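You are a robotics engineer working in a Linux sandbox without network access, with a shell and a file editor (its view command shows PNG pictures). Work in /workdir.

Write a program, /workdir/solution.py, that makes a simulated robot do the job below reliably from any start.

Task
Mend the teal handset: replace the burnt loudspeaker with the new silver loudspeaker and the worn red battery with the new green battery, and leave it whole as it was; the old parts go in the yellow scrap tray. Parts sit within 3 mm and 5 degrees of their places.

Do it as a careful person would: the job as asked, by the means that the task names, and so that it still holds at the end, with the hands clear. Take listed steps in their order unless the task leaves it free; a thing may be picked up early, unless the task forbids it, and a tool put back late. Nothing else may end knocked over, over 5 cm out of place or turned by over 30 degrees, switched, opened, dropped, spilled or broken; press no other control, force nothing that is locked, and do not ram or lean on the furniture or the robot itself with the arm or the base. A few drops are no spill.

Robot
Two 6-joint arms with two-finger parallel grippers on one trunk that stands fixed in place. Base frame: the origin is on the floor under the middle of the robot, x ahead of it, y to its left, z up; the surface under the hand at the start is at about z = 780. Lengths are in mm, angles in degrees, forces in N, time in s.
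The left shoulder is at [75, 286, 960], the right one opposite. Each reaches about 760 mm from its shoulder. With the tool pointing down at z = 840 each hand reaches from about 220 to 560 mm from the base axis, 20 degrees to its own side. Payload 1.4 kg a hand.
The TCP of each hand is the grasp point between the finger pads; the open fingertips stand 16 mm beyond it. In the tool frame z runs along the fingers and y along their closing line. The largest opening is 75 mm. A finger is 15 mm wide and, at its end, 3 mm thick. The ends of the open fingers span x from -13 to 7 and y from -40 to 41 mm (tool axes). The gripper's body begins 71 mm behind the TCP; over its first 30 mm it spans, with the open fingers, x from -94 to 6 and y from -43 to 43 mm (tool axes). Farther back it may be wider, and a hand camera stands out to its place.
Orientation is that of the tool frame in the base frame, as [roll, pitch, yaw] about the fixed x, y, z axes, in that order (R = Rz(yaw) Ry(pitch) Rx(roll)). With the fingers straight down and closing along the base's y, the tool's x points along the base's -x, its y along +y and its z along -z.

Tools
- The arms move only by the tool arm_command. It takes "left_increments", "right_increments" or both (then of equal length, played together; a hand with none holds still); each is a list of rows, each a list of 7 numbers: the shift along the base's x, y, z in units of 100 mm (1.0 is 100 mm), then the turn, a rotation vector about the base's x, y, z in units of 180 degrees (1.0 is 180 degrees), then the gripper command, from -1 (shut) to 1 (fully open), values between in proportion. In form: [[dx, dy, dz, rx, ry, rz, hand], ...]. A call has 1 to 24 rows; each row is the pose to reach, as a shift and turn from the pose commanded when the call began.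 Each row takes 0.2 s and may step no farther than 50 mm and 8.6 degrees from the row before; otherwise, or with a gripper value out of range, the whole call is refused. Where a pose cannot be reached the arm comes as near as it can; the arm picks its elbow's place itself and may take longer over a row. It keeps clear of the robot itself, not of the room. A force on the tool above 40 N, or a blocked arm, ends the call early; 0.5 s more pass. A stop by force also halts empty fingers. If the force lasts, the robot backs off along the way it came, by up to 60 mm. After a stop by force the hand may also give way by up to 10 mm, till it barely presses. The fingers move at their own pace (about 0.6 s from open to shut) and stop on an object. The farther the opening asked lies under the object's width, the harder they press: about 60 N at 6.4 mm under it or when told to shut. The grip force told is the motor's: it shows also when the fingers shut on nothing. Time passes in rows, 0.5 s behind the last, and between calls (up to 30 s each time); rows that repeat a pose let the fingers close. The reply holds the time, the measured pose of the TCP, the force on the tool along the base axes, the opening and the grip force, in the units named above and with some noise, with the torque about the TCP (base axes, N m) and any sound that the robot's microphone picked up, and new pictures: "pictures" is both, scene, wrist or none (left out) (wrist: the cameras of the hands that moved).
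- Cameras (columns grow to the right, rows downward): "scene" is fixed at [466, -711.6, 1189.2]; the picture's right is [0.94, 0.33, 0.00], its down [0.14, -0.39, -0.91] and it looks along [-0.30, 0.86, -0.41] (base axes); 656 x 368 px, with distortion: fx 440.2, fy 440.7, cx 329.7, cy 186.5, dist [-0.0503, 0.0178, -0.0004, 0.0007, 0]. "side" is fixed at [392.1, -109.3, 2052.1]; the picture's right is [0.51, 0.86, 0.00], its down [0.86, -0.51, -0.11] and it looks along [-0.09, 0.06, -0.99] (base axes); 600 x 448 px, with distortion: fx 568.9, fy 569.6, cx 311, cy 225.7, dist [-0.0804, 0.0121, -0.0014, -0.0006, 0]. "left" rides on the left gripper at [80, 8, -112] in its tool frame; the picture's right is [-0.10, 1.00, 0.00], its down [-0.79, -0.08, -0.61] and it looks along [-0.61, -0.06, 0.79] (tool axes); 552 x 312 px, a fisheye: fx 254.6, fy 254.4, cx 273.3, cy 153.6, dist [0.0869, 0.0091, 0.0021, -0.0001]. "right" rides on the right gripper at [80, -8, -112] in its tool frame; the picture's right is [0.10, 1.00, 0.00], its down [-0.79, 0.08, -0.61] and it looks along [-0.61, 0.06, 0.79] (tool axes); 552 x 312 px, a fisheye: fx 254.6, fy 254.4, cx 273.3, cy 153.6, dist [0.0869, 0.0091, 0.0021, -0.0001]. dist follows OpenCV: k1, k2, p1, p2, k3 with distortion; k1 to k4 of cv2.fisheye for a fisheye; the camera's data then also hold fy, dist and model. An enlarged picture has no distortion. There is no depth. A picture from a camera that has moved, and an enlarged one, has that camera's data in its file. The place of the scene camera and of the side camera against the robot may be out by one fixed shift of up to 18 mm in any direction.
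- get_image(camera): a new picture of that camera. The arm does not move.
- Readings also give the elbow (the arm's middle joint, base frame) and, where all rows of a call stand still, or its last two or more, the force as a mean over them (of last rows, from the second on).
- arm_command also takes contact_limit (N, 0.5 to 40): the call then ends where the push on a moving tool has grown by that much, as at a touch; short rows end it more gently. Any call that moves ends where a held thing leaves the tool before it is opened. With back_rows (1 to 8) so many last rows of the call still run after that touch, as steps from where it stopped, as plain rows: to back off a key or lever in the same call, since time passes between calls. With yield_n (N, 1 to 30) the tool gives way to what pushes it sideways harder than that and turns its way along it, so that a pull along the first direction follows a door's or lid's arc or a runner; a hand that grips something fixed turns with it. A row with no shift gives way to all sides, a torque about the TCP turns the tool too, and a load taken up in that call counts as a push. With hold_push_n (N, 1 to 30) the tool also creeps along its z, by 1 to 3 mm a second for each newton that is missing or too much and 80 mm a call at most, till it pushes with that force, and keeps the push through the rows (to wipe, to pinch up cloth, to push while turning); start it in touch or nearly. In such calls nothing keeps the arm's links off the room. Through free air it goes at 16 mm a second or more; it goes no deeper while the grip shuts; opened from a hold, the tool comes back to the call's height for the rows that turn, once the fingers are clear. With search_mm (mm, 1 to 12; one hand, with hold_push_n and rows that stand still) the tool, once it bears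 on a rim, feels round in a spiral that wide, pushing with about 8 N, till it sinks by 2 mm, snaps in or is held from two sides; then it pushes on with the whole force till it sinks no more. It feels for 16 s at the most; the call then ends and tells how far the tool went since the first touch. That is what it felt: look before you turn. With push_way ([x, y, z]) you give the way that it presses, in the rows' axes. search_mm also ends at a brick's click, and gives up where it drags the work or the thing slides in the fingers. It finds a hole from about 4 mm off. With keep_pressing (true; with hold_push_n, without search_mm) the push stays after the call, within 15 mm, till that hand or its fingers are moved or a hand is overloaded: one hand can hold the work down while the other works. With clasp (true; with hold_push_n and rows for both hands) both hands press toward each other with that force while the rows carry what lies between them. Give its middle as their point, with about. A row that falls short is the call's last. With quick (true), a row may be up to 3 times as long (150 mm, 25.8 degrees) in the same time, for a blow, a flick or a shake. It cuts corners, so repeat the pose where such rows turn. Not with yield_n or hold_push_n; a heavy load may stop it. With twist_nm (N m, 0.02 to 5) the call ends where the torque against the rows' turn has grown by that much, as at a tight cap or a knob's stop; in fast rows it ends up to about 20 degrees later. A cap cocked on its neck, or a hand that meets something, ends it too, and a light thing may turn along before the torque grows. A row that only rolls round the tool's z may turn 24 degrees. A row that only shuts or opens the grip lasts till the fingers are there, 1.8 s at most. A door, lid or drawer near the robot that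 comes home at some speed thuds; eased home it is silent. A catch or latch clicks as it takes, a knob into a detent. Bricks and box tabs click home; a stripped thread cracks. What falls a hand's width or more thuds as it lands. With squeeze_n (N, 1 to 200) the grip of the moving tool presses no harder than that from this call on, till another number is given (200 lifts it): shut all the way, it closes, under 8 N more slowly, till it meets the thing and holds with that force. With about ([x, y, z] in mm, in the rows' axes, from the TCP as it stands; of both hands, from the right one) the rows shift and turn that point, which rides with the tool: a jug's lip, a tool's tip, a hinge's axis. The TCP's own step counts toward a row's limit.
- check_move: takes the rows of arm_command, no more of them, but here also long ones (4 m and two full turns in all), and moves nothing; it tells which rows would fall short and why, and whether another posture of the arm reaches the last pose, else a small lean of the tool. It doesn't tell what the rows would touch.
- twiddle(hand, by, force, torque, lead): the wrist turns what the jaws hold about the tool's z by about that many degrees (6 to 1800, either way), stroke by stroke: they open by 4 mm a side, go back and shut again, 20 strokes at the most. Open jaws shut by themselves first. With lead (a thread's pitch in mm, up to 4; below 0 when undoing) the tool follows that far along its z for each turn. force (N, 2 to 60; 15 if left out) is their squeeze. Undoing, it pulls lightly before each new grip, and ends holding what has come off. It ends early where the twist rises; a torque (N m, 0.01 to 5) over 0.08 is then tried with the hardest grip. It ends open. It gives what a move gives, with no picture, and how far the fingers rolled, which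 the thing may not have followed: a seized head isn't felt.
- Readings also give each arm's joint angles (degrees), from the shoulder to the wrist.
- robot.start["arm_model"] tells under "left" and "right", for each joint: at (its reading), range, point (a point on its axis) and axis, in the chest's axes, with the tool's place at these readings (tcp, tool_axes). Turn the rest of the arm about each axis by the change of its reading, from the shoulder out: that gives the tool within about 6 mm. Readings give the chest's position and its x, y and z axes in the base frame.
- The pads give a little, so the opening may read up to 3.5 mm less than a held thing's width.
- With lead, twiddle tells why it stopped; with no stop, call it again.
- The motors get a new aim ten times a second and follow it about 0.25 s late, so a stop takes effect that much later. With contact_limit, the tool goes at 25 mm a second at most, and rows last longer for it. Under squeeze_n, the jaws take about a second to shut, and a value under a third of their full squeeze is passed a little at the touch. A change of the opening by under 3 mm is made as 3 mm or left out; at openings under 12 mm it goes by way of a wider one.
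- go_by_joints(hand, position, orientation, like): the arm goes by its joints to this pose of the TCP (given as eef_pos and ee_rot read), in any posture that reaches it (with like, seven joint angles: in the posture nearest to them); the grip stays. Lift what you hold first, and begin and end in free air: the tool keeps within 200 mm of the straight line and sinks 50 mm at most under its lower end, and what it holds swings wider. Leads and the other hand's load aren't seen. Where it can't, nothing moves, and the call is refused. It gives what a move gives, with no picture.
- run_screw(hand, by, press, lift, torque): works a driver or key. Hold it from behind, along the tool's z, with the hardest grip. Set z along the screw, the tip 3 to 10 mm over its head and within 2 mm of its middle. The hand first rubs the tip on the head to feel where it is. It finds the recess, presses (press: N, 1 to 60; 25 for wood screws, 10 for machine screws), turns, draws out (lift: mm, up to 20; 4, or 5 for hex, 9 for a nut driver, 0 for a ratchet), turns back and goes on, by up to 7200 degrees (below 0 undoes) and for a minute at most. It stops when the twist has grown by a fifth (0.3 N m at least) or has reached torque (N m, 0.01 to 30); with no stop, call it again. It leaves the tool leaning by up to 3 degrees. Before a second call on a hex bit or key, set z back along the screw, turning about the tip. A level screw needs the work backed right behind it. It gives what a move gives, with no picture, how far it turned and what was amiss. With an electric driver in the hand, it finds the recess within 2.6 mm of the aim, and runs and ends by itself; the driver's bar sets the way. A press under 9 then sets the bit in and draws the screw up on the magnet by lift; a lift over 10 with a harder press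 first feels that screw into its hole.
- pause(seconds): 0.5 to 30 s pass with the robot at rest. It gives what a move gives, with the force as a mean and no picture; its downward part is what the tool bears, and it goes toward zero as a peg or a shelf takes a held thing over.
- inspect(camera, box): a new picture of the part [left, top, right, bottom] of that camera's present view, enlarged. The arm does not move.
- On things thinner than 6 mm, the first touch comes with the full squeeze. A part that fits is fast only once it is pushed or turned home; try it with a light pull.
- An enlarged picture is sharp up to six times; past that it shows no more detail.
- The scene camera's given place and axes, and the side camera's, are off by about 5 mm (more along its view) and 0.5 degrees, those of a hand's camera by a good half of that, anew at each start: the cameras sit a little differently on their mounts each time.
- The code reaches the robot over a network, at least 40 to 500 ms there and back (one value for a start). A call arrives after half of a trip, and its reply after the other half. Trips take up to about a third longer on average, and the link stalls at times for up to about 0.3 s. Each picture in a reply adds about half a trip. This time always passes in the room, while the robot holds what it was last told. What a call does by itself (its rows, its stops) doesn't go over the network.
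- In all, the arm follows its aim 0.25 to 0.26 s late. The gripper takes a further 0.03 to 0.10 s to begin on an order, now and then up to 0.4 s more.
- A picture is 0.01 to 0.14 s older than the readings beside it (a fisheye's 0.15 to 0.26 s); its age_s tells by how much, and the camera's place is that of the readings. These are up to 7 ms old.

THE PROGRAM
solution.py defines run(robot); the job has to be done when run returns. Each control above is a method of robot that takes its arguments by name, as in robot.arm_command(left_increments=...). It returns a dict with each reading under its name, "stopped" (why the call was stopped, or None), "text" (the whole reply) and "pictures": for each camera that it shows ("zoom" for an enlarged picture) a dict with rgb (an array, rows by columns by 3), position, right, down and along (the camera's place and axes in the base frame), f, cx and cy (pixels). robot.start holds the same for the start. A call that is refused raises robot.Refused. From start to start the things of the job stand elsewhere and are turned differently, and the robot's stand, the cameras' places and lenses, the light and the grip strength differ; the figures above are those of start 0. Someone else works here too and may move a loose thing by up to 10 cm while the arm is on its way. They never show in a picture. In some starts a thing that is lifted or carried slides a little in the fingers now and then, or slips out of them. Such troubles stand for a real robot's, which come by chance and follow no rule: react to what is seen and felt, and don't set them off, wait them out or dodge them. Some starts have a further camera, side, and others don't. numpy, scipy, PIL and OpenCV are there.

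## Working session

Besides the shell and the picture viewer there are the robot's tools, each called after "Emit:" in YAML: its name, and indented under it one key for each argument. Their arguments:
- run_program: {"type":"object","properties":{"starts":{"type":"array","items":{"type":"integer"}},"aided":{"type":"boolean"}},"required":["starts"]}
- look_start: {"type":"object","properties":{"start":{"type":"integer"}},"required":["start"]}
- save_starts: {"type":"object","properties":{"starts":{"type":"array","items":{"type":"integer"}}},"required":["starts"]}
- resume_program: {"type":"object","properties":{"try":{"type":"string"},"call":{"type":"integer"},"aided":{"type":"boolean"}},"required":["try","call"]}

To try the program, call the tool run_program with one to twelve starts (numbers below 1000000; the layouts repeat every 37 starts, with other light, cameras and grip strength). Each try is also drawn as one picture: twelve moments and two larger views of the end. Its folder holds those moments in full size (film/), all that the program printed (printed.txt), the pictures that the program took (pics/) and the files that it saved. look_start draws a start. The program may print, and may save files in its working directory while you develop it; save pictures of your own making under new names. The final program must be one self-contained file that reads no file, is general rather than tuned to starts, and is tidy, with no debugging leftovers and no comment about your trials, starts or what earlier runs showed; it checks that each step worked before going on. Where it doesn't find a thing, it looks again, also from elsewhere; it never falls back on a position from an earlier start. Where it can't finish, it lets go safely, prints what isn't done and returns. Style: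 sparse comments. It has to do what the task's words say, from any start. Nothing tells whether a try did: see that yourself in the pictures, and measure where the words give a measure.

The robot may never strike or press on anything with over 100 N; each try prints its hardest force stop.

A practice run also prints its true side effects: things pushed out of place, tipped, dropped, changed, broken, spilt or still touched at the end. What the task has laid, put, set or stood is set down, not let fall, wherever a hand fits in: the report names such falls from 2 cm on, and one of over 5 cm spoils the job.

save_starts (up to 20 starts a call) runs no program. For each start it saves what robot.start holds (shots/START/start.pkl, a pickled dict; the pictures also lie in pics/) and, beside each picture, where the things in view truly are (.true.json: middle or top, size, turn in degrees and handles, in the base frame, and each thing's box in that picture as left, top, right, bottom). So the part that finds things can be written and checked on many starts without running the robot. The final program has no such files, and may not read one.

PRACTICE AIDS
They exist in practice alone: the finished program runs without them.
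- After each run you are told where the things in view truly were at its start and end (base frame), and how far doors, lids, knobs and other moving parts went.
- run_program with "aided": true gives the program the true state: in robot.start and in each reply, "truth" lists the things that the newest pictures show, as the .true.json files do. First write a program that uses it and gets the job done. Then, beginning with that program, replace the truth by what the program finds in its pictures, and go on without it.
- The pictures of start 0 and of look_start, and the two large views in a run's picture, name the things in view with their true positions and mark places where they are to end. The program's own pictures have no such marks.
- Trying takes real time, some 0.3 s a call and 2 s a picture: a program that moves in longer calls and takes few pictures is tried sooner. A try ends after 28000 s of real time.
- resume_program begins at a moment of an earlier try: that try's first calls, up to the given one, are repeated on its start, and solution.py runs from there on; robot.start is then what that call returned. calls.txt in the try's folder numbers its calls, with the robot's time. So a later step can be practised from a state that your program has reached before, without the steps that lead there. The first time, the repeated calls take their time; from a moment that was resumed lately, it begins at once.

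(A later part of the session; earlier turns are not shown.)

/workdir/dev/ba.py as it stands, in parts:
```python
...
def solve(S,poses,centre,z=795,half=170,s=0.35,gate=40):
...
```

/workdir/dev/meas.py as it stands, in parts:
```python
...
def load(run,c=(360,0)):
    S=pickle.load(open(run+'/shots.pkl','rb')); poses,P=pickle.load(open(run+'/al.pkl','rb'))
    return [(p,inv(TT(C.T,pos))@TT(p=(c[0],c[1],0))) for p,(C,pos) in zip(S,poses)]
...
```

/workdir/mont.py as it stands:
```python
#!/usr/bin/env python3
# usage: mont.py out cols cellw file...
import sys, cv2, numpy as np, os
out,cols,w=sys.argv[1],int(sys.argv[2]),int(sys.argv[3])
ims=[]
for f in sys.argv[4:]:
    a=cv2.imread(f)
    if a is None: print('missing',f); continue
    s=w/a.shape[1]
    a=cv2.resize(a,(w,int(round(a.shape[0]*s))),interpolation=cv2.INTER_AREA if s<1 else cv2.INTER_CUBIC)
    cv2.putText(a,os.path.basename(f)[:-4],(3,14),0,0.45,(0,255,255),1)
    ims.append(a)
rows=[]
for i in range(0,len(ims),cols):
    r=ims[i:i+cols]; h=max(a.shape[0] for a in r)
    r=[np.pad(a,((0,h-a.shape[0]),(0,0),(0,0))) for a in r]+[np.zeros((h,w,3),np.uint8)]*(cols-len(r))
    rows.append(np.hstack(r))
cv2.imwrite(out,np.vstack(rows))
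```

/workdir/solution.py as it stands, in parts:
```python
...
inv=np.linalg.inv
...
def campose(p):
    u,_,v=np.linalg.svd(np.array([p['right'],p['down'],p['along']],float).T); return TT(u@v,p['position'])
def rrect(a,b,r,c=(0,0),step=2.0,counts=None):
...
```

```bash
cd /workdir && cat > src/a_core.py <<'EOF'
"""Replace the loudspeaker and the battery of the teal handset.

Poses are 4 x 4 matrices in mm. Every part is modelled where it sits in the handset: the origin is on
the table under the holder's middle, y runs towards the loudspeaker and z up. A hand's readings are
some millimetres and degrees off, so each hand steers by what its own camera sees of a thing.
"""
from collections import namedtuple

import cv2
import numpy as np
from numpy.linalg import inv, norm
from scipy.ndimage import gaussian_filter1d
from scipy.spatial.transform import Rotation

TABLE = 780.0


class Trouble(Exception):
    """A step that did not work."""


# ---------------------------------------------------------------- geometry

def pose(axes=np.eye(3), at=(0, 0, 0)):
    T = np.eye(4)
    T[:3, :3], T[:3, 3] = axes, at
    return T


def shift(x=0.0, y=0.0, z=0.0):
    return pose(at=(x, y, z))


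def turn(x=0.0, y=0.0, z=0.0):
    return pose(Rotation.from_rotvec([x, y, z], degrees=True).as_matrix())


def apply(T, points):
    return np.asarray(points, float) @ T[:3, :3].T + T[:3, 3]


def rotvec(T):
    return Rotation.from_matrix(T[:3, :3]).as_rotvec(degrees=True)


def yaw_of(T):
    return np.degrees(np.arctan2(T[1, 0], T[0, 0]))


DOWN = turn(y=180)


# ---------------------------------------------------------------- pictures

COLOURS = {
    'teal': (-1.0, 0.5, 0.5), 'green': (-0.6, 1.2, -0.6), 'red': (1.0, -0.5, -0.5),
    'gold': (0.5, 0.5, -1.0), 'light': (0.33, 0.33, 0.33), 'dim': (1.0, 1.0, 1.0),
}


class View:
    """A picture and its camera."""

    def __init__(self, picture):
        self.rgb, self.f, self.centre = picture['rgb'], picture['f'], np.array([picture['cx'], picture['cy']])
        self.lens, self.dist = picture.get('model'), picture.get('dist')
        u, _, v = np.linalg.svd(np.array([picture['right'], picture['down'], picture['along']], float).T)
        self.camera = pose(u @ v, picture['position'])
        self.size = np.array(self.rgb.shape[1::-1])
        self.hidden = []
        self.channels = {}

    def pixels(self, X):
        """Pixels of points given in the camera's frame."""
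        if self.dist is None:
            return X[:, :2] / X[:, 2:] * self.f + self.centre
        k, r = self.dist, np.maximum(norm(X[:, :2], axis=1), 1e-9)
        angle = np.arctan2(r, X[:, 2])
        if self.lens == 'fisheye':
            radius = angle * (1 + k[0] * angle ** 2 + k[1] * angle ** 4)
        else:
            t = np.tan(np.minimum(angle, 1.1))
            radius = t * (1 + k[0] * t ** 2 + k[1] * t ** 4)
        return X[:, :2] * (radius / r)[:, None] * self.f + self.centre

    def channel(self, name):
        if name not in self.channels:
            rgb = cv2.GaussianBlur(self.rgb.astype(np.float32), (0, 0), 0.7)
            if name == 'steel':
                self.channels[name] = 5 * (rgb[..., 2] - rgb[..., 0]) / (rgb[..., 2] + rgb[..., 0] + 20)
            else:
                self.channels[name] = rgb @ np.float32(COLOURS[name]) / 100
        return self.channels[name]

    def sample(self, name, u):
        u = u.astype(np.float32)
        return cv2.remap(self.channel(name), u[..., 0], u[..., 1], cv2.INTER_LINEAR, borderMode=cv2.BORDER_REPLICATE)

    def shows(self, X, solids=()):
        """Which points lie in the picture and outside the outlines of the convex solids."""
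        mask = np.zeros(self.rgb.shape[:2], np.uint8)
        for solid in list(solids) + self.hidden:
            solid = solid[solid[:, 2] > 5]
            if len(solid) > 2:
                hull = cv2.convexHull(self.pixels(solid).clip(-2e4, 2e4).astype(np.int32))
                cv2.fillConvexPoly(mask, hull, 1)
                cv2.polylines(mask, [hull], True, 1, 6)
        u = self.pixels(X)
        seen = (u > 3).all(1) & (u < self.size - 4).all(1) & (X[:, 2] > 10)
        seen[seen] = mask[u[seen, 1].astype(int), u[seen, 0].astype(int)] == 0
        return seen


# ---------------------------------------------------------------- fitting edges

# The colour channel falls (sign 1) or rises (sign -1) along `out`. `wall` keeps only the points whose
# wall faces the camera (1) or faces away (-1); `under` are solids of the same model that hide them.
Edge = namedtuple('Edge', 'points along out channel sign wall weight under')
Fit = namedtuple('Fit', 'pose share count')


def outline(width, length, radius, middle=(0, 0), step=2.0):
    """Points and outward normals round a rectangle with rounded corners."""
    points, normals = [], []
    for k, corner in enumerate(((1, 1), (-1, 1), (-1, -1), (1, -1))):
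        n = np.array([np.cos(k * np.pi / 2), np.sin(k * np.pi / 2)])
        reach, half = (width / 2, length / 2 - radius) if k % 2 == 0 else (length / 2, width / 2 - radius)
        count = int(2 * half / step + 0.5)
        for s in (np.arange(count) + 0.5) / max(count, 1):
            points.append(n * reach + np.array([-n[1], n[0]]) * (2 * s - 1) * half)
            normals.append(n)
        count = int(radius * np.pi / 2 / step + 0.5)
        for s in (np.arange(count) + 0.5) / max(count, 1):
            n = np.array([np.cos((k + s) * np.pi / 2), np.sin((k + s) * np.pi / 2)])
            points.append(np.multiply(corner, (width / 2 - radius, length / 2 - radius)) + radius * n)
            normals.append(n)
    return np.array(points) + middle, np.array(normals)


def circle(diameter, middle=(0, 0), step=1.5):
    return outline(diameter, diameter, diameter / 2, middle, step)


def joined(outlines):
    return tuple(np.concatenate(column) for column in zip(*outlines))


def edge(shape, z, channel, sign=1, wall=0, weight=1.0, where=None, under=()):
    points, normals = shape
    keep = slice(None) if where is None else where(*points.T)
    points, normals = np.insert(points[keep], 2, z, axis=1), np.insert(normals[keep], 2, 0, axis=1)
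    return Edge(points, np.cross([0, 0, 1], normals), normals, channel, sign, wall, weight, under)


def prism(width, length, radius, bottom, top, middle=(0, 0)):
    points = outline(width, length, radius, middle, 3)[0]
    return np.concatenate([np.insert(points, 2, z, axis=1) for z in (bottom, top)])


def visible(view, T, e):
    """The visible points of an edge, with their pixels and their normals in the picture."""
    keep = e.wall * ((inv(T)[:3, 3] - e.points) * e.out).sum(1) >= 0
    keep &= view.shows(apply(T, e.points), [apply(T, solid) for solid in e.under])
    points = e.points[keep]
    u = view.pixels(apply(T, points))
    n = (view.pixels(apply(T, points + 0.1 * e.along[keep])) - u)[:, ::-1] * [1, -1]
    n *= np.sign(((view.pixels(apply(T, points + 0.1 * e.out[keep])) - u) * n).sum(1))[:, None]
    return points, u, n / np.maximum(norm(n, axis=1), 1e-9)[:, None]


def strongest(view, e, u, n, radius):
    """The strongest step of the edge's colour along each normal, and whether it is clear."""
    s = np.arange(-radius - 2, radius + 2.01, 0.5)
    grid, side = u[:, None] + n[:, None] * s[None, :, None], (n[:, ::-1] * [1, -1])[:, None]
    profile = sum(view.sample(e.channel, grid + k * side) for k in (-1.5, 0, 1.5)) / 3
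    step = -2 * e.sign * gaussian_filter1d(profile, 1.5, axis=1, order=1)
    k, i = step[:, 4:-4].argmax(1) + 4, np.arange(len(u))
    a, b, c = step[i, k - 1], step[i, k], step[i, k + 1]
    offset = s[k] + 0.25 * (a - c) / np.minimum(a - 2 * b + c, -1e-6)
    return u + n * offset.clip(-radius, radius)[:, None], (b > 0.035) & (abs(offset) < radius)


def fit(view, model, guess, radii=(12, 6, 3, 2), stiff=0.5):
    """Pose of a model near the guess. `stiff` holds its turn to the guess, in pixels a degree."""
    T = first = inv(view.camera) @ guess
    prior = np.repeat([(57.3 * stiff) ** 2, 0.0025], 3)
    for radius in radii:
        rows = []
        for e in model:
            points, u, n = visible(view, T, e)
            if len(points):
                found, clear = strongest(view, e, u, n, radius)
                rows.append((points, found, n, clear * e.weight))
        if not rows:
            return Fit(guess, 0.0, 0)
        points, found, n, weight = (np.concatenate(column) for column in zip(*rows))
        for k in range(8):
            X = apply(T, points)
            middle, miss = X.mean(0), ((view.pixels(X) - found) * n).sum(1)
            J = np.c_[n / X[:, 2:], -(n * X[:, :2]).sum(1) / X[:, 2] ** 2] * view.f
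            J = np.c_[np.cross(X - middle, J), J]
            w = weight / (1 + (miss / max(0.8, radius / (1.5 + 0.5 * k))) ** 2) ** 2
            away = np.r_[np.radians(rotvec(T @ inv(first))), middle - apply(first, points).mean(0)]
            d = -np.linalg.solve(J.T @ (J * w[:, None]) + np.diag(prior), J.T @ (w * miss) + prior * away)
            T = shift(*(middle + d[3:])) @ turn(*np.degrees(d[:3])) @ shift(*-middle) @ T
    good = (weight > 0) & (abs(miss) < 1.3)
    return Fit(view.camera @ T, good.mean(), int(good.sum()))


def slide(view, model, guess, reach=10.0, yaws=(0,), rises=(0,)):
    """The guess, slid and turned in its own plane to where the picture fits the model best."""
    steps = np.arange(-reach, reach + 0.1, 0.8)
    moves = np.stack(np.meshgrid(steps, steps), -1).reshape(-1, 2)
    best = (-1.0, guess)
    for yaw in yaws:
        for rise in rises:
            T = inv(view.camera) @ guess @ shift(z=rise) @ turn(z=yaw)
            score = np.zeros(len(moves))
            for e in model:
                points, _, n = (column[::2] for column in visible(view, T, e))
                if len(points):
                    X = apply(T, points)[None] + (moves @ T[:3, :2].T)[:, None]
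                    u = view.pixels(X.reshape(-1, 3)).reshape(len(moves), -1, 2)
                    step = e.sign * (view.sample(e.channel, u - 2 * n) - view.sample(e.channel, u + 2 * n))
                    score += e.weight * step.clip(-0.1, 0.3).sum(1)
            k = score.argmax()
            if score[k] > best[0]:
                best = (score[k], view.camera @ T @ shift(*moves[k]))
    return best[1]

EOF
cat > src/b_models.py <<'EOF'

# ---------------------------------------------------------------- models

def holder_edges(under):
    jaws = outline(33.4, 152.6, 0.3, step=1)
    return [
        edge(jaws, 18.7, 'light', wall=-1, where=lambda x, y: abs(y) > 65, under=under),
        edge(jaws, 17.8, 'light', wall=1, weight=0.3, where=lambda x, y: (abs(y) > 65) & (abs(x) > 5), under=under),
        edge(outline(92, 176.2, 6.5, step=3), 11.2, 'steel', wall=-1, weight=0.3,
             where=lambda x, y: (y > 0) | (abs(x) > 9), under=under),
        edge(outline(53.8, 126, 7), 12.8, 'teal', wall=1, weight=0.5, where=lambda x, y: abs(x) > 19),
    ]


def pad_edges(opening):
    """The outline of the two fingertips against the teal cover, in the frame of their flat ends."""
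    points, along, out = [], [], []
    for side in (1, -1):
        y = side * opening / 2
        for a, b, n, count in (((4.5, y, 0), (-4.5, y, 0), (0, -side, 0), 10),
                               ((-6.5, y, -1), (-14, y, -7.5), (0, -side, 0), 6),
                               ((5.3, y + 0.4 * side, 0), (5.3, y + 0.9 * side, 0), (1, 0, 1), 3),
                               ((5.7, y + 1.7 * side, 0.25), (5.7, y + 2.2 * side, 0.25), (1, 0, 1), 3)):
            points += list(np.linspace(a, b, count))
            along += [np.subtract(b, a)] * count
            out += [n] * count
    return [Edge(np.array(points), np.array(along), np.array(out, float), 'teal', -1, 0, 1.0, ())]


def finger_solids(opening):
    profile = ((7, -7, 1, 4), (7, -35, -24, 9), (7, -95, -61, 30))
    solids = [np.array([(x, side * (opening / 2 + t), z) for near, far, z, thick in pair
                        for x in (near, far) for t in (-1, thick)])
              for side in (1, -1) for pair in (profile[:2], profile[1:])]
    return solids + [np.array([(x, y, z) for x in (7, -95) for y in (-60, 60) for z in (-61, -86)], float)]


COVER_SOLID = prism(55, 126.4, 7, 24, 33)
FRAME_SOLID = np.r_[prism(54, 126, 7, 21, 23), prism(49.4, 121, 6, 23, 31)]
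BODY_SOLID = prism(54, 126, 7, 12, 21)

COVER = [edge(outline(55, 126.3, 7), 32.5, 'teal', wall=-1)]
GRILLE = joined([outline(1.95, 2.1, 0, (-11.8 + 3.48 * i, 29.5 + 3.78 * j)) for i in range(6) for j in range(7)])
CONTACTS = joined([outline(3, 4.2, 0, (x, -41.9), 1.2) for x in (-16, -11, -6)])
FRAME = [
    edge(GRILLE, 31, 'dim', sign=-1, weight=0.3),
    edge(circle(8.2, (14.4, 40.3)), 31, 'light'),
    edge(CONTACTS, 31, 'gold', where=lambda x, y: y < -40),
]


def battery_edges(colour):
    return [edge(outline(41.6, 60.1, 1.7, (0, -9.1)), 28.7, colour, wall=-1)]


CLOSED = holder_edges([BODY_SOLID, COVER_SOLID]) + COVER
FRAMED = holder_edges([BODY_SOLID, FRAME_SOLID]) + FRAME
BARE = holder_edges([BODY_SOLID])

EOF
cat > src/c_hand.py <<'EOF'

# ---------------------------------------------------------------- hands

class Hand:
    """One arm. Its `pose` is that of the middle between the fingers' flat ends."""

    def __init__(self, robot, side):
        self.robot, self.side = robot, side
        self.yaw = -90 if side == 'left' else 90
        self.tip = shift(z=16)
        self.grip = 1.0
        self.read(robot.start)
        self.joints = robot.start['arm_model'][side]
        self.chest = np.array(robot.start['chest position'])
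        self.eye = View(robot.start['pictures'][side])
        self.mount = inv(self.tool) @ self.eye.camera

    def read(self, reply):
        self.reply = reply
        axes = Rotation.from_euler('xyz', reply[self.side + '_ee_rot'], degrees=True).as_matrix()
        self.tool = pose(axes, reply[self.side + '_eef_pos'])
        self.force = np.array(reply[self.side + '_wrist_force'])
        self.opening = reply[self.side + '_opening']
        return reply

    @property
    def pose(self):
        return self.tool @ self.tip

    def play(self, rows, **options):
        """Rows of shift (mm) and turn (degrees) from the pose commanded now."""
        rows = [[float(v) for v in (*np.divide(row[:3], 100), *np.divide(row[3:], 180), self.grip)] for row in rows]
        return self.read(self.robot.arm_command(**{self.side + '_increments': rows}, **options))

    def move(self, goal, step=35.0, gain=1.0, rest=0, **options):
        tool = goal @ inv(self.tip)
        way = gain * np.r_[tool[:3, 3] - self.tool[:3, 3], rotvec(tool @ inv(self.tool))]
        count = int(np.clip(np.ceil(max(norm(way[:3]) / step, norm(way[3:]) / 7.5)), 1, 24 - rest))
        return self.play([way * min(1, (k + 1) / count) for k in range(count + rest)], **options)

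    def open(self, width):
        self.grip = float(np.clip(width / 37.5 - 1, -1, 1))
        return self.play([np.zeros(6)] * 2)

    def shut(self, force):
        self.grip = -1.0
        return self.play([np.zeros(6)] * 3, squeeze_n=force)

    def look(self, points, margin=12):
        """An enlarged picture of these points, with the fingers marked as hiding what is behind them."""
        u = self.eye.pixels(apply(inv(self.tool @ self.mount), points))
        low = np.clip(u.min(0) - margin, 0, self.eye.size - 40)
        high = np.clip(u.max(0) + margin, low + 40, self.eye.size)
        view = View(self.robot.inspect(camera=self.side, box=[float(v) for v in (*low, *high)])['pictures']['zoom'])
        view.hidden = [apply(inv(view.camera) @ self.pose, solid) for solid in finger_solids(self.opening)]
        return view

    def grasp(self, y, z, lean):
        """Pose of the fingers across a part, with their lowest corner at z."""
        return shift(0, y, z + 5.3 * abs(np.sin(np.radians(lean)))) @ turn(z=self.yaw) @ DOWN @ turn(y=-lean)

    def reaches(self, goal, spare=4.0):
        """Whether the joints can take this pose with some degrees to spare."""
        used = [j for j, (low, high) in enumerate(self.joints['range']) if high > low]
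        axes, points, at, limits = (np.array(self.joints[key], float)[used] for key in ('axis', 'point', 'at', 'range'))
        rest = pose(np.transpose(self.joints['tool_axes']), self.joints['tcp'])
        goal = shift(*-self.chest) @ goal @ inv(self.tip)
        q = at.copy()
        for _ in range(60):
            T, lines = np.eye(4), []
            for axis, point, angle in zip(axes, points, q - at):
                lines.append((T[:3, :3] @ axis, apply(T, point)))
                T = T @ shift(*point) @ turn(*axis * angle) @ shift(*-point)
            T = T @ rest
            miss = np.r_[goal[:3, 3] - T[:3, 3], 3 * rotvec(goal @ inv(T))]
            if norm(miss) < 0.5:
                return bool((q > limits[:, 0] + spare).all() and (q < limits[:, 1] - spare).all())
            J = np.array([np.r_[np.radians(np.cross(axis, T[:3, 3] - point)), 3 * axis] for axis, point in lines]).T
            q = q + np.linalg.solve(J.T @ J + 0.05 * np.eye(len(q)), J.T @ miss).clip(-15, 15)
        return False

    def lean_for(self, *places, height=40):
        """The least lean with which a part can be taken or set at all these places, and lifted."""
        for lean in range(0, 40, 2):
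            if all(self.reaches(shift(z=h) @ place @ self.grasp(0, 0, lean)) for place in places for h in (0, height)):
                return lean
        return None

EOF
cat > dev/debug.py <<'EOF'

# ======== development only
import pickle, sys, time
np.set_printoptions(precision=2, suppress=True, linewidth=190)
SHOTS=[]; _fit=fit; COUNT=[0]; VERB=[1]
def overlay(view,model,P,name):
    T=inv(view.camera)@P; im=cv2.resize(view.rgb[...,::-1],None,fx=1.5,fy=1.5)
    for e in model:
        pts,u,n=visible(view,T,e)
        if not len(pts): continue
        q,ok=strongest(view,e,u,n,2); ok&=norm(q-u,axis=1)<1.3
        for a,g in zip(u,ok): cv2.circle(im,tuple(((a+.5)*1.5*8-4).astype(int)),10,(0,255,0) if g else (0,0,255),-1,cv2.LINE_AA,3)
    cv2.imwrite(name,im,[cv2.IMWRITE_JPEG_QUALITY,85])
def fit(view,model,guess,*a,**k):
    r=_fit(view,model,guess,*a,**k); COUNT[0]+=1
    name=[n for n,v in globals().items() if v is model]
    view.fits=getattr(view,'fits',[])+[(name,guess,r.pose)]
    if VERB[0]:
        d=inv(guess)@r.pose
        print('   fit %03d v%s %s %.2f %d'%(COUNT[0],getattr(view,'n','?'),name[:1],r.share,r.count),'moved',apply(d,[0,0,28])-[0,0,28],rotvec(d)); overlay(view,model,r.pose,'f%03d.jpg'%COUNT[0])
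    return r
_look=Hand.look
def look(self,*a,**k):
    v=_look(self,*a,**k); v.n=len(SHOTS); v.side=self.side; v.pose=self.pose; v.opening=self.opening; SHOTS.append(v); return v
Hand.look=look
def dump():
    pickle.dump([{k:x for k,x in v.__dict__.items() if k!='channels'} for v in SHOTS],open('shots.pkl','wb'))
def say(h,tag='',O=None):
    r=h.reply; T=h.pose if O is None else inv(O)@h.pose
    print(tag,h.side[0],'t',r['t'],T[:3,3],rotvec(T@inv(turn(z=h.yaw)@DOWN)),'F',h.force,'op',h.opening,r[h.side+'_finger_force'])
    for l in r['text'].split('\n'):
        if not l.startswith(('left_','right_','chest','t:')) and 'joints allow' not in l: print('   >',l[:230])
def truth(robot,name):
    return [t for t in robot.start['truth'] if t['name']==name and 'centre' in t][0]
def szoom(robot,P,w=55,cam='scene'):
    v=View(robot.start['pictures'][cam]); u=v.pixels(apply(inv(v.camera),[P]))[0]
    robot.inspect(camera=cam,box=[float(x) for x in (u[0]-w,u[1]-w*.56,u[0]+w,u[1]+w*.56)])
def loadshots(run):
    out=[]
    for d in pickle.load(open(run+'/shots.pkl','rb')):
        v=View.__new__(View); v.__dict__.update(d); v.channels={}; out.append(v)
    return out
EOF
cat > dev/t5.py <<'EOF'
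for s in (0,4,6):
    S=[p for p in pickle.load(open(f'runs/019_start{s}/shots.pkl','rb')) if p['tag']=='f']
    for p in (S[1],S[4]):
        side=p['cam']; tool=pose(Rotation.from_euler('xyz',p[side+'_ee_rot'],degrees=True).as_matrix(),p[side+'_eef_pos'])
        v=View(p); VERB[0]=0
        r=fit(v,pad_edges(p[side+'_opening']),tool@shift(z=16),(60,60,60,50,20,6,3),stiff=100)
        print(s,side,(inv(tool)@r.pose)[:3,3],rotvec(inv(tool)@r.pose),r.share,r.count); overlay(v,pad_edges(p[side+'_opening']),r.pose,f'pics/o{s}{side}.jpg')
d=pickle.load(open('shots/1/start.pkl','rb'))
class Rb: start=d
h=Hand(Rb,'left'); t=time.time()
for H in ((360,0),(510,50),(460,-50),(410,-100),(510,100)): print(H,h.lean_for(shift(H[0],H[1]-9,803)))
print(time.time()-t)
EOF
cat > x.sh <<'EOF'
#!/bin/bash
cd /workdir; cat src/*.py dev/debug.py $1 > /tmp/x_$$.py; shift; python3 /tmp/x_$$.py "$@"
EOF
cat > b.sh <<'EOF'
#!/bin/bash
cd /workdir; cat src/*.py dev/debug.py "$@" > solution.py; python3 -m py_compile solution.py
EOF
chmod +x x.sh b.sh; ./x.sh dev/t5.py
```

```text
0 right [-0.15  1.55 14.7 ] [ 0. -0. -0.] 0.8863636363636364 39
0 left [ 6.8   2.22 11.55] [-0. -0.  0.] 0.9318181818181818 41
4 right [-2.22  3.81 19.3 ] [ 0. -0. -0.] 0.9090909090909091 40
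4 left [-3.34  1.34 15.28] [ 0. -0. -0.] 0.9545454545454546 42
6 right [-0.69 -1.73 20.07] [-0. -0.  0.] 0.9318181818181818 41
6 left [-4.26 -0.13 23.51] [-0. -0.  0.] 0.9545454545454546 42
(360, 0) 0
(510, 50) 12
(460, -50) 18
(410, -100) 18
(510, 100) 2
0.5803394317626953
```

```bash
cd /workdir && cat > dev/e9.py <<'EOF'
EXT=prism(80,180,1,12,30)
def see(h,model,guess,ext=EXT):
    v=h.look(apply(guess,ext)); r=fit(v,model,guess,(10,6,3,2))
    if r.share<.93:
        r2=fit(v,model,slide(v,model,guess,16,(-5,0,5),(-10,0,10)),(10,6,3,2))
        if r2.share>r.share: r=r2
    return r.pose
def calib(h,O,lean):
    y=-10 if h.side=='left' else -55
    h.grip=24/37.5-1; h.move(O@h.grasp(y,55,lean)); h.open(24)
    v=h.look(apply(h.pose,[(x,y,0) for x in (-22,18) for y in (-25,25)]),0); v.hidden=[]
    r=fit(v,pad_edges(h.opening),h.pose,(60,60,60,50,20,6,3),stiff=100); h.tip=inv(h.tool)@r.pose; print('tip',h.tip[:3,3])
def take(h,O,model,y,z,width,lean,force=60,ext=EXT):
    h.grip=width/37.5-1
    h.move(O@h.grasp(y,z+30,lean)); O=see(h,model,O,ext)
    h.move(O@h.grasp(y,z+11,lean),step=12); O=see(h,model,O,ext); say(h,'over',O)
    h.move(O@h.grasp(y,z,lean),step=4); O=see(h,model,O,ext); say(h,'down',O)
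    h.shut(force); say(h,'shut',O)
    return O
def pull(h,O,n=9):
    z0=h.pose[2,3]
    for i in range(n):
        r=h.play([np.r_[O[:3,2]*k,0,0,0] for k in (1.25,2.5,2.5,2.5)]); say(h,'pull',O)
        if 'pop' in r['text'] or (h.pose[2,3]-z0>4 and abs(h.force[2])<4): return True
        if h.pose[2,3]-z0>7: break
    h.play([np.r_[-O[:3,2]*2.5*k,0,0,0] for k in range(1,i+2)]); return False
def lay(h,P,lean,G,gap=0):
    h.move(shift(z=60)@h.pose); h.move(shift(z=60)@P@G); h.move(shift(z=12)@P@G,step=15)
    h.play([[0,0,-2*k,0,0,0] for k in range(1,15)],contact_limit=10); say(h,'laid',P)
    h.open(h.opening+10); h.move(shift(z=70)@h.pose)
def run(robot):
    try: go(robot)
    finally: dump()
def go(robot):
    H=truth(robot,'teal handset')['centre']; O=shift(H[0],H[1],780)
    L,R=Hand(robot,'left'),Hand(robot,'right')
    R.move(shift(260,-300,980)@DOWN)
    lean=L.lean_for(O@shift(0,-9,23))
    L.move(O@L.grasp(20,110,lean)); O=see(L,CLOSED,O); calib(L,O,lean)
    O=take(L,O,CLOSED,0,25,68,lean); szoom(robot,[H[0],H[1],810],40)
    if not pull(L,O): return
    lay(L,O@shift(-5,335,-24),lean,L.grasp(0,25,lean))
    M=FRAMED+battery_edges('red')
    O=take(L,O,M,-9,24,52,lean); szoom(robot,[H[0],H[1],810],40)
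    if not pull(L,O): return
    lay(L,O@shift(-5,180,-19),lean,L.grasp(-9,24,lean))
    O=take(L,O,FRAMED,12,24,66,lean); szoom(robot,[H[0],H[1],810],40)
    if not pull(L,O): return
    lay(L,O@shift(-105,200,-19),lean,L.grasp(12,24,lean))
    L.move(O@L.grasp(0,70,lean)); O=see(L,BARE,O)
EOF
./b.sh dev/e9.py
```

```text
(no output)
```

Emit:
run_program:
  starts: [0,4,6]
  aided: true

```text
start 0: the program ran to its end; ended at 27 s after 23 calls; force stops 0; side effects: inner frame is still touched; teal cover is still touched; picture: runs/020_start0/film.png
truly, at the start (base frame, mm): silver loudspeaker middle [360.0, -188.0, 797.0], turned -60.0 degrees; green battery middle [389.0, -238.0, 797.0], turned -60.0 degrees; teal handset middle [360.0, 0.0, 797.0], turned -90.0 degrees; inner frame middle [360.0, 0.0, 805.0], turned -90.0 degrees; teal cover middle [360.0, 0.0, 809.0], turned -90.0 degrees; yellow scrap tray top [355.0, 190.0, 784.0], turned -90.0 degrees; steel phone holder middle [360.0, 0.0, 789.0], turned -90.0 degrees; spares block middle [373.0, -222.0, 787.0], turned -60.0 degrees; yellow scrap tray middle [355.0, 190.0, 790.0], turned -90.0 degrees; speaker board middle [475.0, 0.0, 781.0], turned -90.0 degrees; soldering iron middle [515.0, 126.0, 811.0], turned 0.0 degrees; iron rest middle [515.0, 135.0, 800.0], turned -90.0 degrees; brass wool middle [625.0, 100.0, 794.0]; brass wool pot middle [625.0, 100.0, 795.0], turned -90.0 degrees; yellow cloth middle [661.0, -234.0, 783.0], its own corners [[580.0, -162.0, 787.0], [590.0, -309.0, 783.0], [737.0, -304.0, 784.0], [724.0, -161.0, 783.0]], 100% lying open; spare battery middle [672.0, -75.0, 782.0], turned 94.0 degrees
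truly, at the end (base frame, mm): silver loudspeaker middle [360.0, -188.0, 797.0], turned -60.0 degrees; green battery middle [389.0, -238.0, 797.0], turned -60.0 degrees; teal handset middle [359.0, -7.0, 797.0], turned -90.0 degrees; inner frame middle [359.0, -7.0, 805.0], turned -90.0 degrees; teal cover middle [359.0, -7.0, 810.0], turned -90.0 degrees; yellow scrap tray top [355.0, 190.0, 784.0], turned -90.0 degrees; steel phone holder middle [359.0, -7.0, 789.0], turned -90.0 degrees; speaker board middle [475.0, 0.0, 781.0], turned -90.0 degrees; yellow scrap tray middle [355.0, 190.0, 790.0], turned -90.0 degrees; iron rest middle [515.0, 135.0, 800.0], turned -90.0 degrees; soldering iron middle [515.0, 126.0, 811.0], turned 0.0 degrees; spares block middle [373.0, -222.0, 787.0], turned -60.0 degrees; brass wool middle [625.0, 100.0, 794.0]; brass wool pot middle [625.0, 100.0, 795.0], turned -90.0 degrees; new speaker middle [675.0, -15.0, 782.0], turned -90.0 degrees; spare battery middle [672.0, -75.0, 782.0], turned 94.0 degrees
   fit 001 v0 ['CLOSED'] 0.67 223 moved [0.99 0.88 3.16] [1.46 1.59 0.29]
   fit 002 v0 ['CLOSED'] 1.00 314 moved [0.12 1.06 3.46] [1.6  1.6  0.27]
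   fit 003 v1 [] 0.89 39 moved [ 7.29  2.14 -4.59] [-0. -0.  0.]
tip [ 7.29  2.14 11.41]
   fit 004 v2 ['CLOSED'] 1.00 251 moved [ 0.91 -1.98  1.92] [0.09 0.03 0.26]
   fit 005 v3 ['CLOSED'] 0.99 189 moved [ 0.37 -0.45 -0.76] [ 0.07 -0.03 -0.01]
over l t 10.0 [ 0.28  0.14 38.95] [-0.17 -0.3  -0.09] F [ 1.2 -0.2  0.6] op 68.2 0.1
   fit 006 v4 ['CLOSED'] 1.00 165 moved [ 1.   -0.46  0.26] [ 0.08 -0.08  0.18]
down l t 11.6 [-1.88  0.11 23.14] [-0.35  0.18 -0.27] F [-3.4  4.7 -0.1] op 68.2 0.1
shut l t 13.2 [-0.41 -0.32 23.39] [-0.45 -0.22 -0.27] F [ 2.7 -1.6  2.6] op 54.0 60.6
pull l t 14.8 [-0.42 -0.21 23.79] [-0.45 -0.22 -0.27] F [ 0.2 -0.7 -1.7] op 54.0 59.9
pull l t 16.2 [-0.65 -0.17 24.29] [-0.35 -0.12 -0.27] F [-2.4  3.4 -6.2] op 54.0 60.2
pull l t 17.7 [-0.76  0.05 24.78] [-0.35 -0.12 -0.27] F [-1.7  1.7 -9.1] op 54.0 59.8
pull l t 19.1 [-0.89  0.14 25.26] [-0.45 -0.02 -0.27] F [ -0.6   1.7 -12.7] op 54.0 59.5
pull l t 20.5 [-1.61 -1.79 26.54] [-0.85  0.29 -0.29] F [  0.6  -0.8 -14.3] op 54.0 60.4
pull l t 21.9 [-1.8  -3.85 27.53] [-1.35  0.49 -0.3 ] F [ -0.3   1.8 -14.9] op 54.0 59.9
pull l t 23.3 [-1.95 -5.14 29.05] [-1.55  0.49 -0.31] F [ -0.1   0.5 -15.9] op 54.0 59.8
pull l t 24.8 [-1.44 -5.95 32.19] [-1.55  0.49 -0.31] F [ -0.8  -0.2 -15.9] op 54.0 59.8

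start 4: the program ran to its end; ended at 80 s after 59 calls; force stops 0; side effects: inner frame is still touched; picture: runs/020_start4/film.png
truly, at the start (base frame, mm): silver loudspeaker middle [282.0, -222.0, 797.0], turned -82.0 degrees; green battery middle [290.0, -279.0, 797.0], turned -82.0 degrees; teal handset middle [360.0, -50.0, 797.0], turned -90.0 degrees; inner frame middle [360.0, -50.0, 805.0], turned -90.0 degrees; teal cover middle [360.0, -50.0, 809.0], turned -90.0 degrees; yellow scrap tray top [355.0, 140.0, 784.0], turned -90.0 degrees; spares block middle [281.0, -258.0, 787.0], turned -82.0 degrees; yellow scrap tray middle [355.0, 140.0, 790.0], turned -90.0 degrees; steel phone holder middle [360.0, -50.0, 789.0], turned -90.0 degrees; soldering iron middle [515.0, 76.0, 811.0], turned 0.0 degrees; speaker board middle [475.0, -50.0, 781.0], turned -90.0 degrees; iron rest middle [515.0, 85.0, 800.0], turned -90.0 degrees; brass wool middle [625.0, 50.0, 794.0]; yellow cloth middle [661.0, -284.0, 783.0], its own corners [[580.0, -212.0, 787.0], [590.0, -359.0, 783.0], [737.0, -354.0, 784.0], [724.0, -211.0, 783.0]], 100% lying open; brass wool pot middle [625.0, 50.0, 795.0], turned -90.0 degrees; iron cord middle [502.0, 348.0, 786.0]
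truly, at the end (base frame, mm): silver loudspeaker middle [282.0, -222.0, 797.0], turned -82.0 degrees; green battery middle [290.0, -279.0, 797.0], turned -82.0 degrees; teal handset middle [361.0, -54.0, 797.0], turned -90.0 degrees; inner frame middle [361.0, -54.0, 805.0], turned -90.0 degrees; teal cover middle [366.0, 283.0, 784.0], turned -90.0 degrees; worn red battery middle [362.0, 119.0, 787.0], turned -90.0 degrees; yellow scrap tray top [355.0, 140.0, 784.0], turned -90.0 degrees; steel phone holder middle [361.0, -54.0, 789.0], turned -90.0 degrees; speaker board middle [475.0, -50.0, 781.0], turned -90.0 degrees; yellow scrap tray middle [355.0, 140.0, 790.0], turned -90.0 degrees; iron rest middle [515.0, 85.0, 800.0], turned -90.0 degrees; soldering iron middle [515.0, 76.0, 811.0], turned 0.0 degrees; spares block middle [281.0, -258.0, 787.0], turned -82.0 degrees; brass wool middle [625.0, 50.0, 794.0]; brass wool pot middle [625.0, 50.0, 795.0], turned -90.0 degrees; new speaker middle [675.0, -65.0, 782.0], turned -90.0 degrees
truly, parts that move: station heat knob turns from -120 (shut) to 120 (open) degrees: -120 at the start, -120 to -120 on the way, -120 at the end; station power switch turns from -10 (shut) to 10 (open) degrees: -10 at the start, -10 to -10 on the way, -10 at the end
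 along as the tool got
   fit 007 v5 [] 0.91 382 moved [0.37 1.03 0.64] [ 0.37  0.58 -0.06]
   fit 008 v5 [] 0.92 383 moved [-0.43  0.23  0.64] [ 0.36  0.58 -0.06]
   fit 009 v6 [] 0.97 407 moved [-0.14 -0.2  -0.38] [-0.2  -0.34 -0.02]
over l t 36.6 [-0.39 -9.37 35.49] [0.43 0.52 0.1 ] F [-0.3  0.4  0.9] op 52.0 0.0
   fit 010 v7 [] 0.99 364 moved [ 0.43 -0.55 -0.02] [-0.54  0.11  0.08]
down l t 38.5 [-1.12 -7.36 24.18] [ 0.67 -0.09 -0.08] F [ 2.5 -5.   5.6] op 51.9 0.0
shut l t 40.5 [-0.16 -7.53 24.3 ] [ 0.67 -0.29 -0.08] F [ 1.9 -2.7  3.6] op 41.0 54.1
pull l t 42.4 [-0.17 -7.86 25.19] [ 0.67 -0.29 -0.08] F [-1.5  3.3 -0.7] op 41.0 53.7
pull l t 43.9 [ 0.19 -7.98 27.39] [ 0.77 -0.29 -0.08] F [-1.6  3.  -0.4] op 41.0 54.2
pull l t 45.5 [-0.17 -7.64 29.29] [ 0.77 -0.29 -0.08] F [-0.7  1.3 -0.7] op 41.0 54.4
laid l t 52.8 [ 0.69 -8.71 26.63] [ 0.27 -0.4   0.11] F [1.3 0.  2.3] op 41.0 54.5
   > stopped in row 9 (left hand): the force on the tool changed by as much as was asked; the commanded pose now lies on the row's line, as far along as the tool got
   fit 011 v8 ['FRAMED'] 0.93 372 moved [-0.72  0.64 -0.09] [ 0.48 -0.13 -0.02]
   fit 012 v9 ['FRAMED'] 0.90 294 moved [-1.27 -1.65  0.5 ] [-0.38  0.01 -0.15]
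   fit 013 v9 ['FRAMED'] 0.90 294 moved [-0.47 -0.05  0.5 ] [-0.38  0.01 -0.15]
over l t 58.7 [ 0.21 14.22 33.17] [ 0.28 -0.07 -0.12] F [ 2.9 -3.8 -1.3] op 66.0 0.0
   fit 014 v10 ['FRAMED'] 0.91 292 moved [ 0.15  0.23 -0.38] [0.06 0.06 0.03]
   fit 015 v10 ['FRAMED'] 0.91 292 moved [ 0.15  0.23 -0.38] [0.06 0.06 0.03]
down l t 60.6 [ 0.46 11.62 26.99] [ 0.01 -0.24  0.24] F [ 0.3 -2.   1. ] op 66.0 0.1
shut l t 62.7 [ 0.14 11.67 26.57] [ 0.21 -0.13  0.15] F [-1.3  1.4  2. ] op 48.5 54.1
pull l t 64.6 [ 0.03 11.65 27.07] [ 0.21 -0.13  0.15] F [-0.5  2.7 -1.9] op 48.5 54.5
pull l t 66.2 [ 0.19 11.9  27.56] [ 0.41 -0.04  0.25] F [-3.7  5.5 -6.4] op 48.5 53.7
pull l t 67.8 [ 0.33 12.3  28.08] [0.41 0.06 0.25] F [-4.8  5.8 -9.6] op 48.5 54.3
pull l t 69.3 [ 0.61 11.79 28.77] [0.41 0.16 0.25] F [  0.6   0.1 -10. ] op 48.5 53.9
pull l t 70.8 [ 0.49 11.35 29.16] [0.31 0.26 0.25] F [ -1.    2.6 -14.4] op 48.5 53.6
pull l t 72.4 [ 0.39 10.9  29.95] [0.21 0.26 0.25] F [ -0.8   0.6 -14.9] op 48.5 54.1
pull l t 74.0 [ 1.04  8.96 32.54] [-0.19  0.16  0.24] F [  0.    0.6 -15. ] op 48.5 53.8
pull l t 75.6 [ 0.68  9.22 33.44] [-0.19  0.26  0.24] F [ -0.1   0.1 -16.1] op 48.5 54.2
pull l t 77.2 [ 1.41  9.48 36.07] [-0.19  0.26  0.24] F [  0.4  -0.6 -15.9] op 48.5 54.0

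start 6: the program ran to its end; ended at 34 s after 23 calls; force stops 0; side effects: teal cover is still touched; picture: runs/020_start6/film.png
truly, at the start (base frame, mm): silver loudspeaker middle [398.0, -186.0, 797.0], turned -73.0 degrees; green battery middle [414.0, -242.0, 797.0], turned -73.0 degrees; teal handset middle [410.0, 0.0, 797.0], turned -90.0 degrees; inner frame middle [410.0, 0.0, 805.0], turned -90.0 degrees; teal cover middle [410.0, 0.0, 809.0], turned -90.0 degrees; yellow scrap tray top [405.0, 190.0, 784.0], turned -90.0 degrees; spares block middle [402.0, -222.0, 787.0], turned -73.0 degrees; steel phone holder middle [410.0, 0.0, 789.0], turned -90.0 degrees; yellow scrap tray middle [405.0, 190.0, 790.0], turned -90.0 degrees; speaker board middle [525.0, 0.0, 781.0], turned -90.0 degrees; soldering iron middle [565.0, 126.0, 811.0], turned 0.0 degrees; iron rest middle [565.0, 135.0, 800.0], turned -90.0 degrees
truly, at the end (base frame, mm): silver loudspeaker middle [398.0, -186.0, 797.0], turned -73.0 degrees; green battery middle [414.0, -242.0, 797.0], turned -73.0 degrees; teal handset middle [407.0, -8.0, 797.0], turned -90.0 degrees; inner frame middle [407.0, -8.0, 805.0], turned -90.0 degrees; teal cover middle [408.0, -4.0, 814.0], turned -90.0 degrees; yellow scrap tray top [405.0, 190.0, 784.0], turned -90.0 degrees; steel phone holder middle [407.0, -8.0, 789.0], turned -90.0 degrees; speaker board middle [525.0, 0.0, 781.0], turned -90.0 degrees; yellow scrap tray middle [405.0, 190.0, 790.0], turned -90.0 degrees; iron rest middle [565.0, 135.0, 800.0], turned -90.0 degrees; soldering iron middle [565.0, 126.0, 811.0], turned 0.0 degrees; spares block middle [402.0, -222.0, 787.0], turned -73.0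 degrees; brass wool middle [675.0, 100.0, 794.0]; brass wool pot middle [675.0, 100.0, 795.0], turned -90.0 degrees; new speaker middle [725.0, -15.0, 782.0], turned -90.0 degrees; spare battery middle [722.0, -75.0, 782.0], turned 94.0 degrees
   fit 001 v0 ['CLOSED'] 0.14 51 moved [-3.25  3.56  6.69] [-3.76  1.33 -2.33]
   fit 002 v0 ['CLOSED'] 1.00 332 moved [-0.16  0.96  6.82] [ 3.82 -1.2   1.39]
   fit 003 v1 [] 0.86 38 moved [-4.34  0.24  7.7 ] [-0. -0.  0.]
tip [-4.34  0.24 23.7 ]
   fit 004 v2 ['CLOSED'] 0.77 207 moved [0.27 0.73 2.88] [-0.22 -0.04 -0.06]
   fit 005 v2 ['CLOSED'] 1.00 293 moved [0.26 2.94 2.8 ] [-0.01 -0.03 -0.08]
   fit 006 v3 ['CLOSED'] 1.00 221 moved [-1.   -2.17  0.04] [-0.33  0.02 -0.17]
over l t 13.1 [ 0.42  2.94 35.91] [0.63 0.24 0.02] F [-3.8  4.4 -0.1] op 68.1 0.1
   fit 007 v4 ['CLOSED'] 1.00 210 moved [-0.37 -1.59 -0.25] [ 0.05 -0.01 -0.04]
down l t 15.2 [ 0.29  2.19 26.22] [ 0.08 -0.05  0.07] F [ 0.3 -0.2  1. ] op 68.1 0.0
shut l t 17.4 [-0.02  2.02 23.83] [ 0.08 -0.15  0.07] F [ 1.2  1.1 -0.3] op 54.0 58.9
pull l t 19.7 [ 0.02  2.2  24.22] [-0.02 -0.25  0.07] F [ 2.7 -0.9 -1.2] op 54.0 59.2
pull l t 21.4 [ 0.08  2.33 24.61] [-0.02 -0.15  0.07] F [ 0.8  0.9 -5.3] op 54.0 59.2
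pull l t 23.1 [-0.02  2.45 25.01] [-0.02 -0.15  0.07] F [ -1.6   3.3 -10.3] op 54.0 59.1
pull l t 24.8 [-0.46  1.43 25.78] [-0.12  0.15  0.07] F [ -1.5   3.9 -11.6] op 54.0 58.5
pull l t 26.4 [-0.96 -0.59 26.64] [-0.42  0.25 -0.02] F [ -2.3   3.1 -13.3] op 54.0 58.7
pull l t 28.1 [-1.07 -4.09 28.39] [-1.12  0.45  0.09] F [ -1.9   2.  -16.2] op 54.0 59.2
pull l t 29.7 [-0.96 -3.68 29.97] [-1.12  0.45  0.09] F [ -0.4   0.9 -16.6] op 54.0 58.8
pull l t 31.4 [-1.05 -4.37 32.73] [-1.22  0.45 -0.01] F [ -0.5   1.1 -15.3] op 54.0 59.0
```

```bash
cd /workdir && head -22 runs/020_start4/printed.txt | cut -c1-170; ls runs/020_start6 runs/020_start6/film; cat runs/020_start6/calls.txt | tail -5; python3 mont.py pics/m1.png 3 560 $(ls runs/020_start6/film/*.* | tail -5) $(ls runs/020_start6/pics/*.png | tail -1)
```

```text
   fit 001 v0 ['CLOSED'] 0.67 233 moved [-1.06  0.27  3.98] [-1.24  0.97 -2.52]
   fit 002 v0 ['CLOSED'] 1.00 336 moved [0.07 4.1  4.  ] [-1.08  0.96  2.47]
   fit 003 v1 [] 0.95 42 moved [-3.38  1.15 -0.89] [ 0. -0. -0.]
tip [-3.38  1.15 15.11]
   fit 004 v2 ['CLOSED'] 1.00 277 moved [3.2  0.75 0.61] [-0.3  -0.06  0.27]
   fit 005 v3 ['CLOSED'] 0.99 257 moved [-0.18  0.31 -0.29] [-0.   -0.01 -0.01]
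over l t 11.2 [ 0.54 -0.42 38.02] [-0.04  0.08 -0.05] F [ 1.3 -3.6 -0.2] op 67.8 0.1
   fit 006 v4 ['CLOSED'] 1.00 215 moved [-0.32 -0.27  0.03] [ 0.06  0.03 -0.06]
down l t 13.1 [ 0.37  0.51 25.69] [-0.11 -0.05  0.01] F [-0.7 -0.6  0.4] op 67.8 0.0
shut l t 15.1 [ 0.17  0.41 25.48] [-0.11 -0.05 -0.08] F [ 2.8 -1.5  2. ] op 54.0 53.7
pull l t 17.0 [-0.06  0.22 25.77] [-0.01  0.05 -0.08] F [-2.3  2.1 -3.4] op 54.0 53.9
pull l t 18.5 [-0.25 -0.2  26.35] [-0.01  0.05 -0.08] F [ 1.1 -1.8 -3.5] op 54.0 53.9
pull l t 20.0 [ 0.02  0.6  26.88] [-0.01  0.05  0.02] F [-3.   6.1 -9. ] op 54.0 54.1
pull l t 21.6 [ 0.34  0.43 32.69] [-0.21 -0.05 -0.09] F [ 0.4 -1.7 -1. ] op 54.0 54.2
   > heard: pop
laid l t 29.5 [-0.78  0.34 27.4 ] [ 0.39 -0.05  0.02] F [-0.7  0.   2.6] op 54.0 54.0
   > stopped in row 8 (left hand): the force on the tool changed by as much as was asked; the commanded pose now lies on the row's line, as far along as the tool got
   fit 007 v5 [] 0.91 382 moved [0.37 1.03 0.64] [ 0.37  0.58 -0.06]
   fit 008 v5 [] 0.92 383 moved [-0.43  0.23  0.64] [ 0.36  0.58 -0.06]
   fit 009 v6 [] 0.97 407 moved [-0.14 -0.2  -0.38] [-0.2  -0.34 -0.02]
over l t 36.6 [-0.39 -9.37 35.49] [0.43 0.52 0.1 ] F [-0.3  0.4  0.9] op 52.0 0.0
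   fit 010 v7 [] 0.99 364 moved [ 0.43 -0.55 -0.02] [-0.54  0.11  0.08]
runs/020_start6:
calls.txt
f001.jpg
f002.jpg
f003.jpg
f004.jpg
f005.jpg
f006.jpg
f007.jpg
film
film.png
pics
printed.txt
shots.pkl
solution.py

runs/020_start6/film:
00_0s.png
01_5s.png
02_5s.png
03_11s.png
04_17s.png
05_17s.png
06_23s.png
07_23s.png
08_28s.png
09_34s.png
10_34s.png
11_34s.png
19 26.4 s arm_command
20 28.1 s arm_command
21 29.7 s arm_command
22 31.4 s arm_command
23 33.8 s arm_command
```

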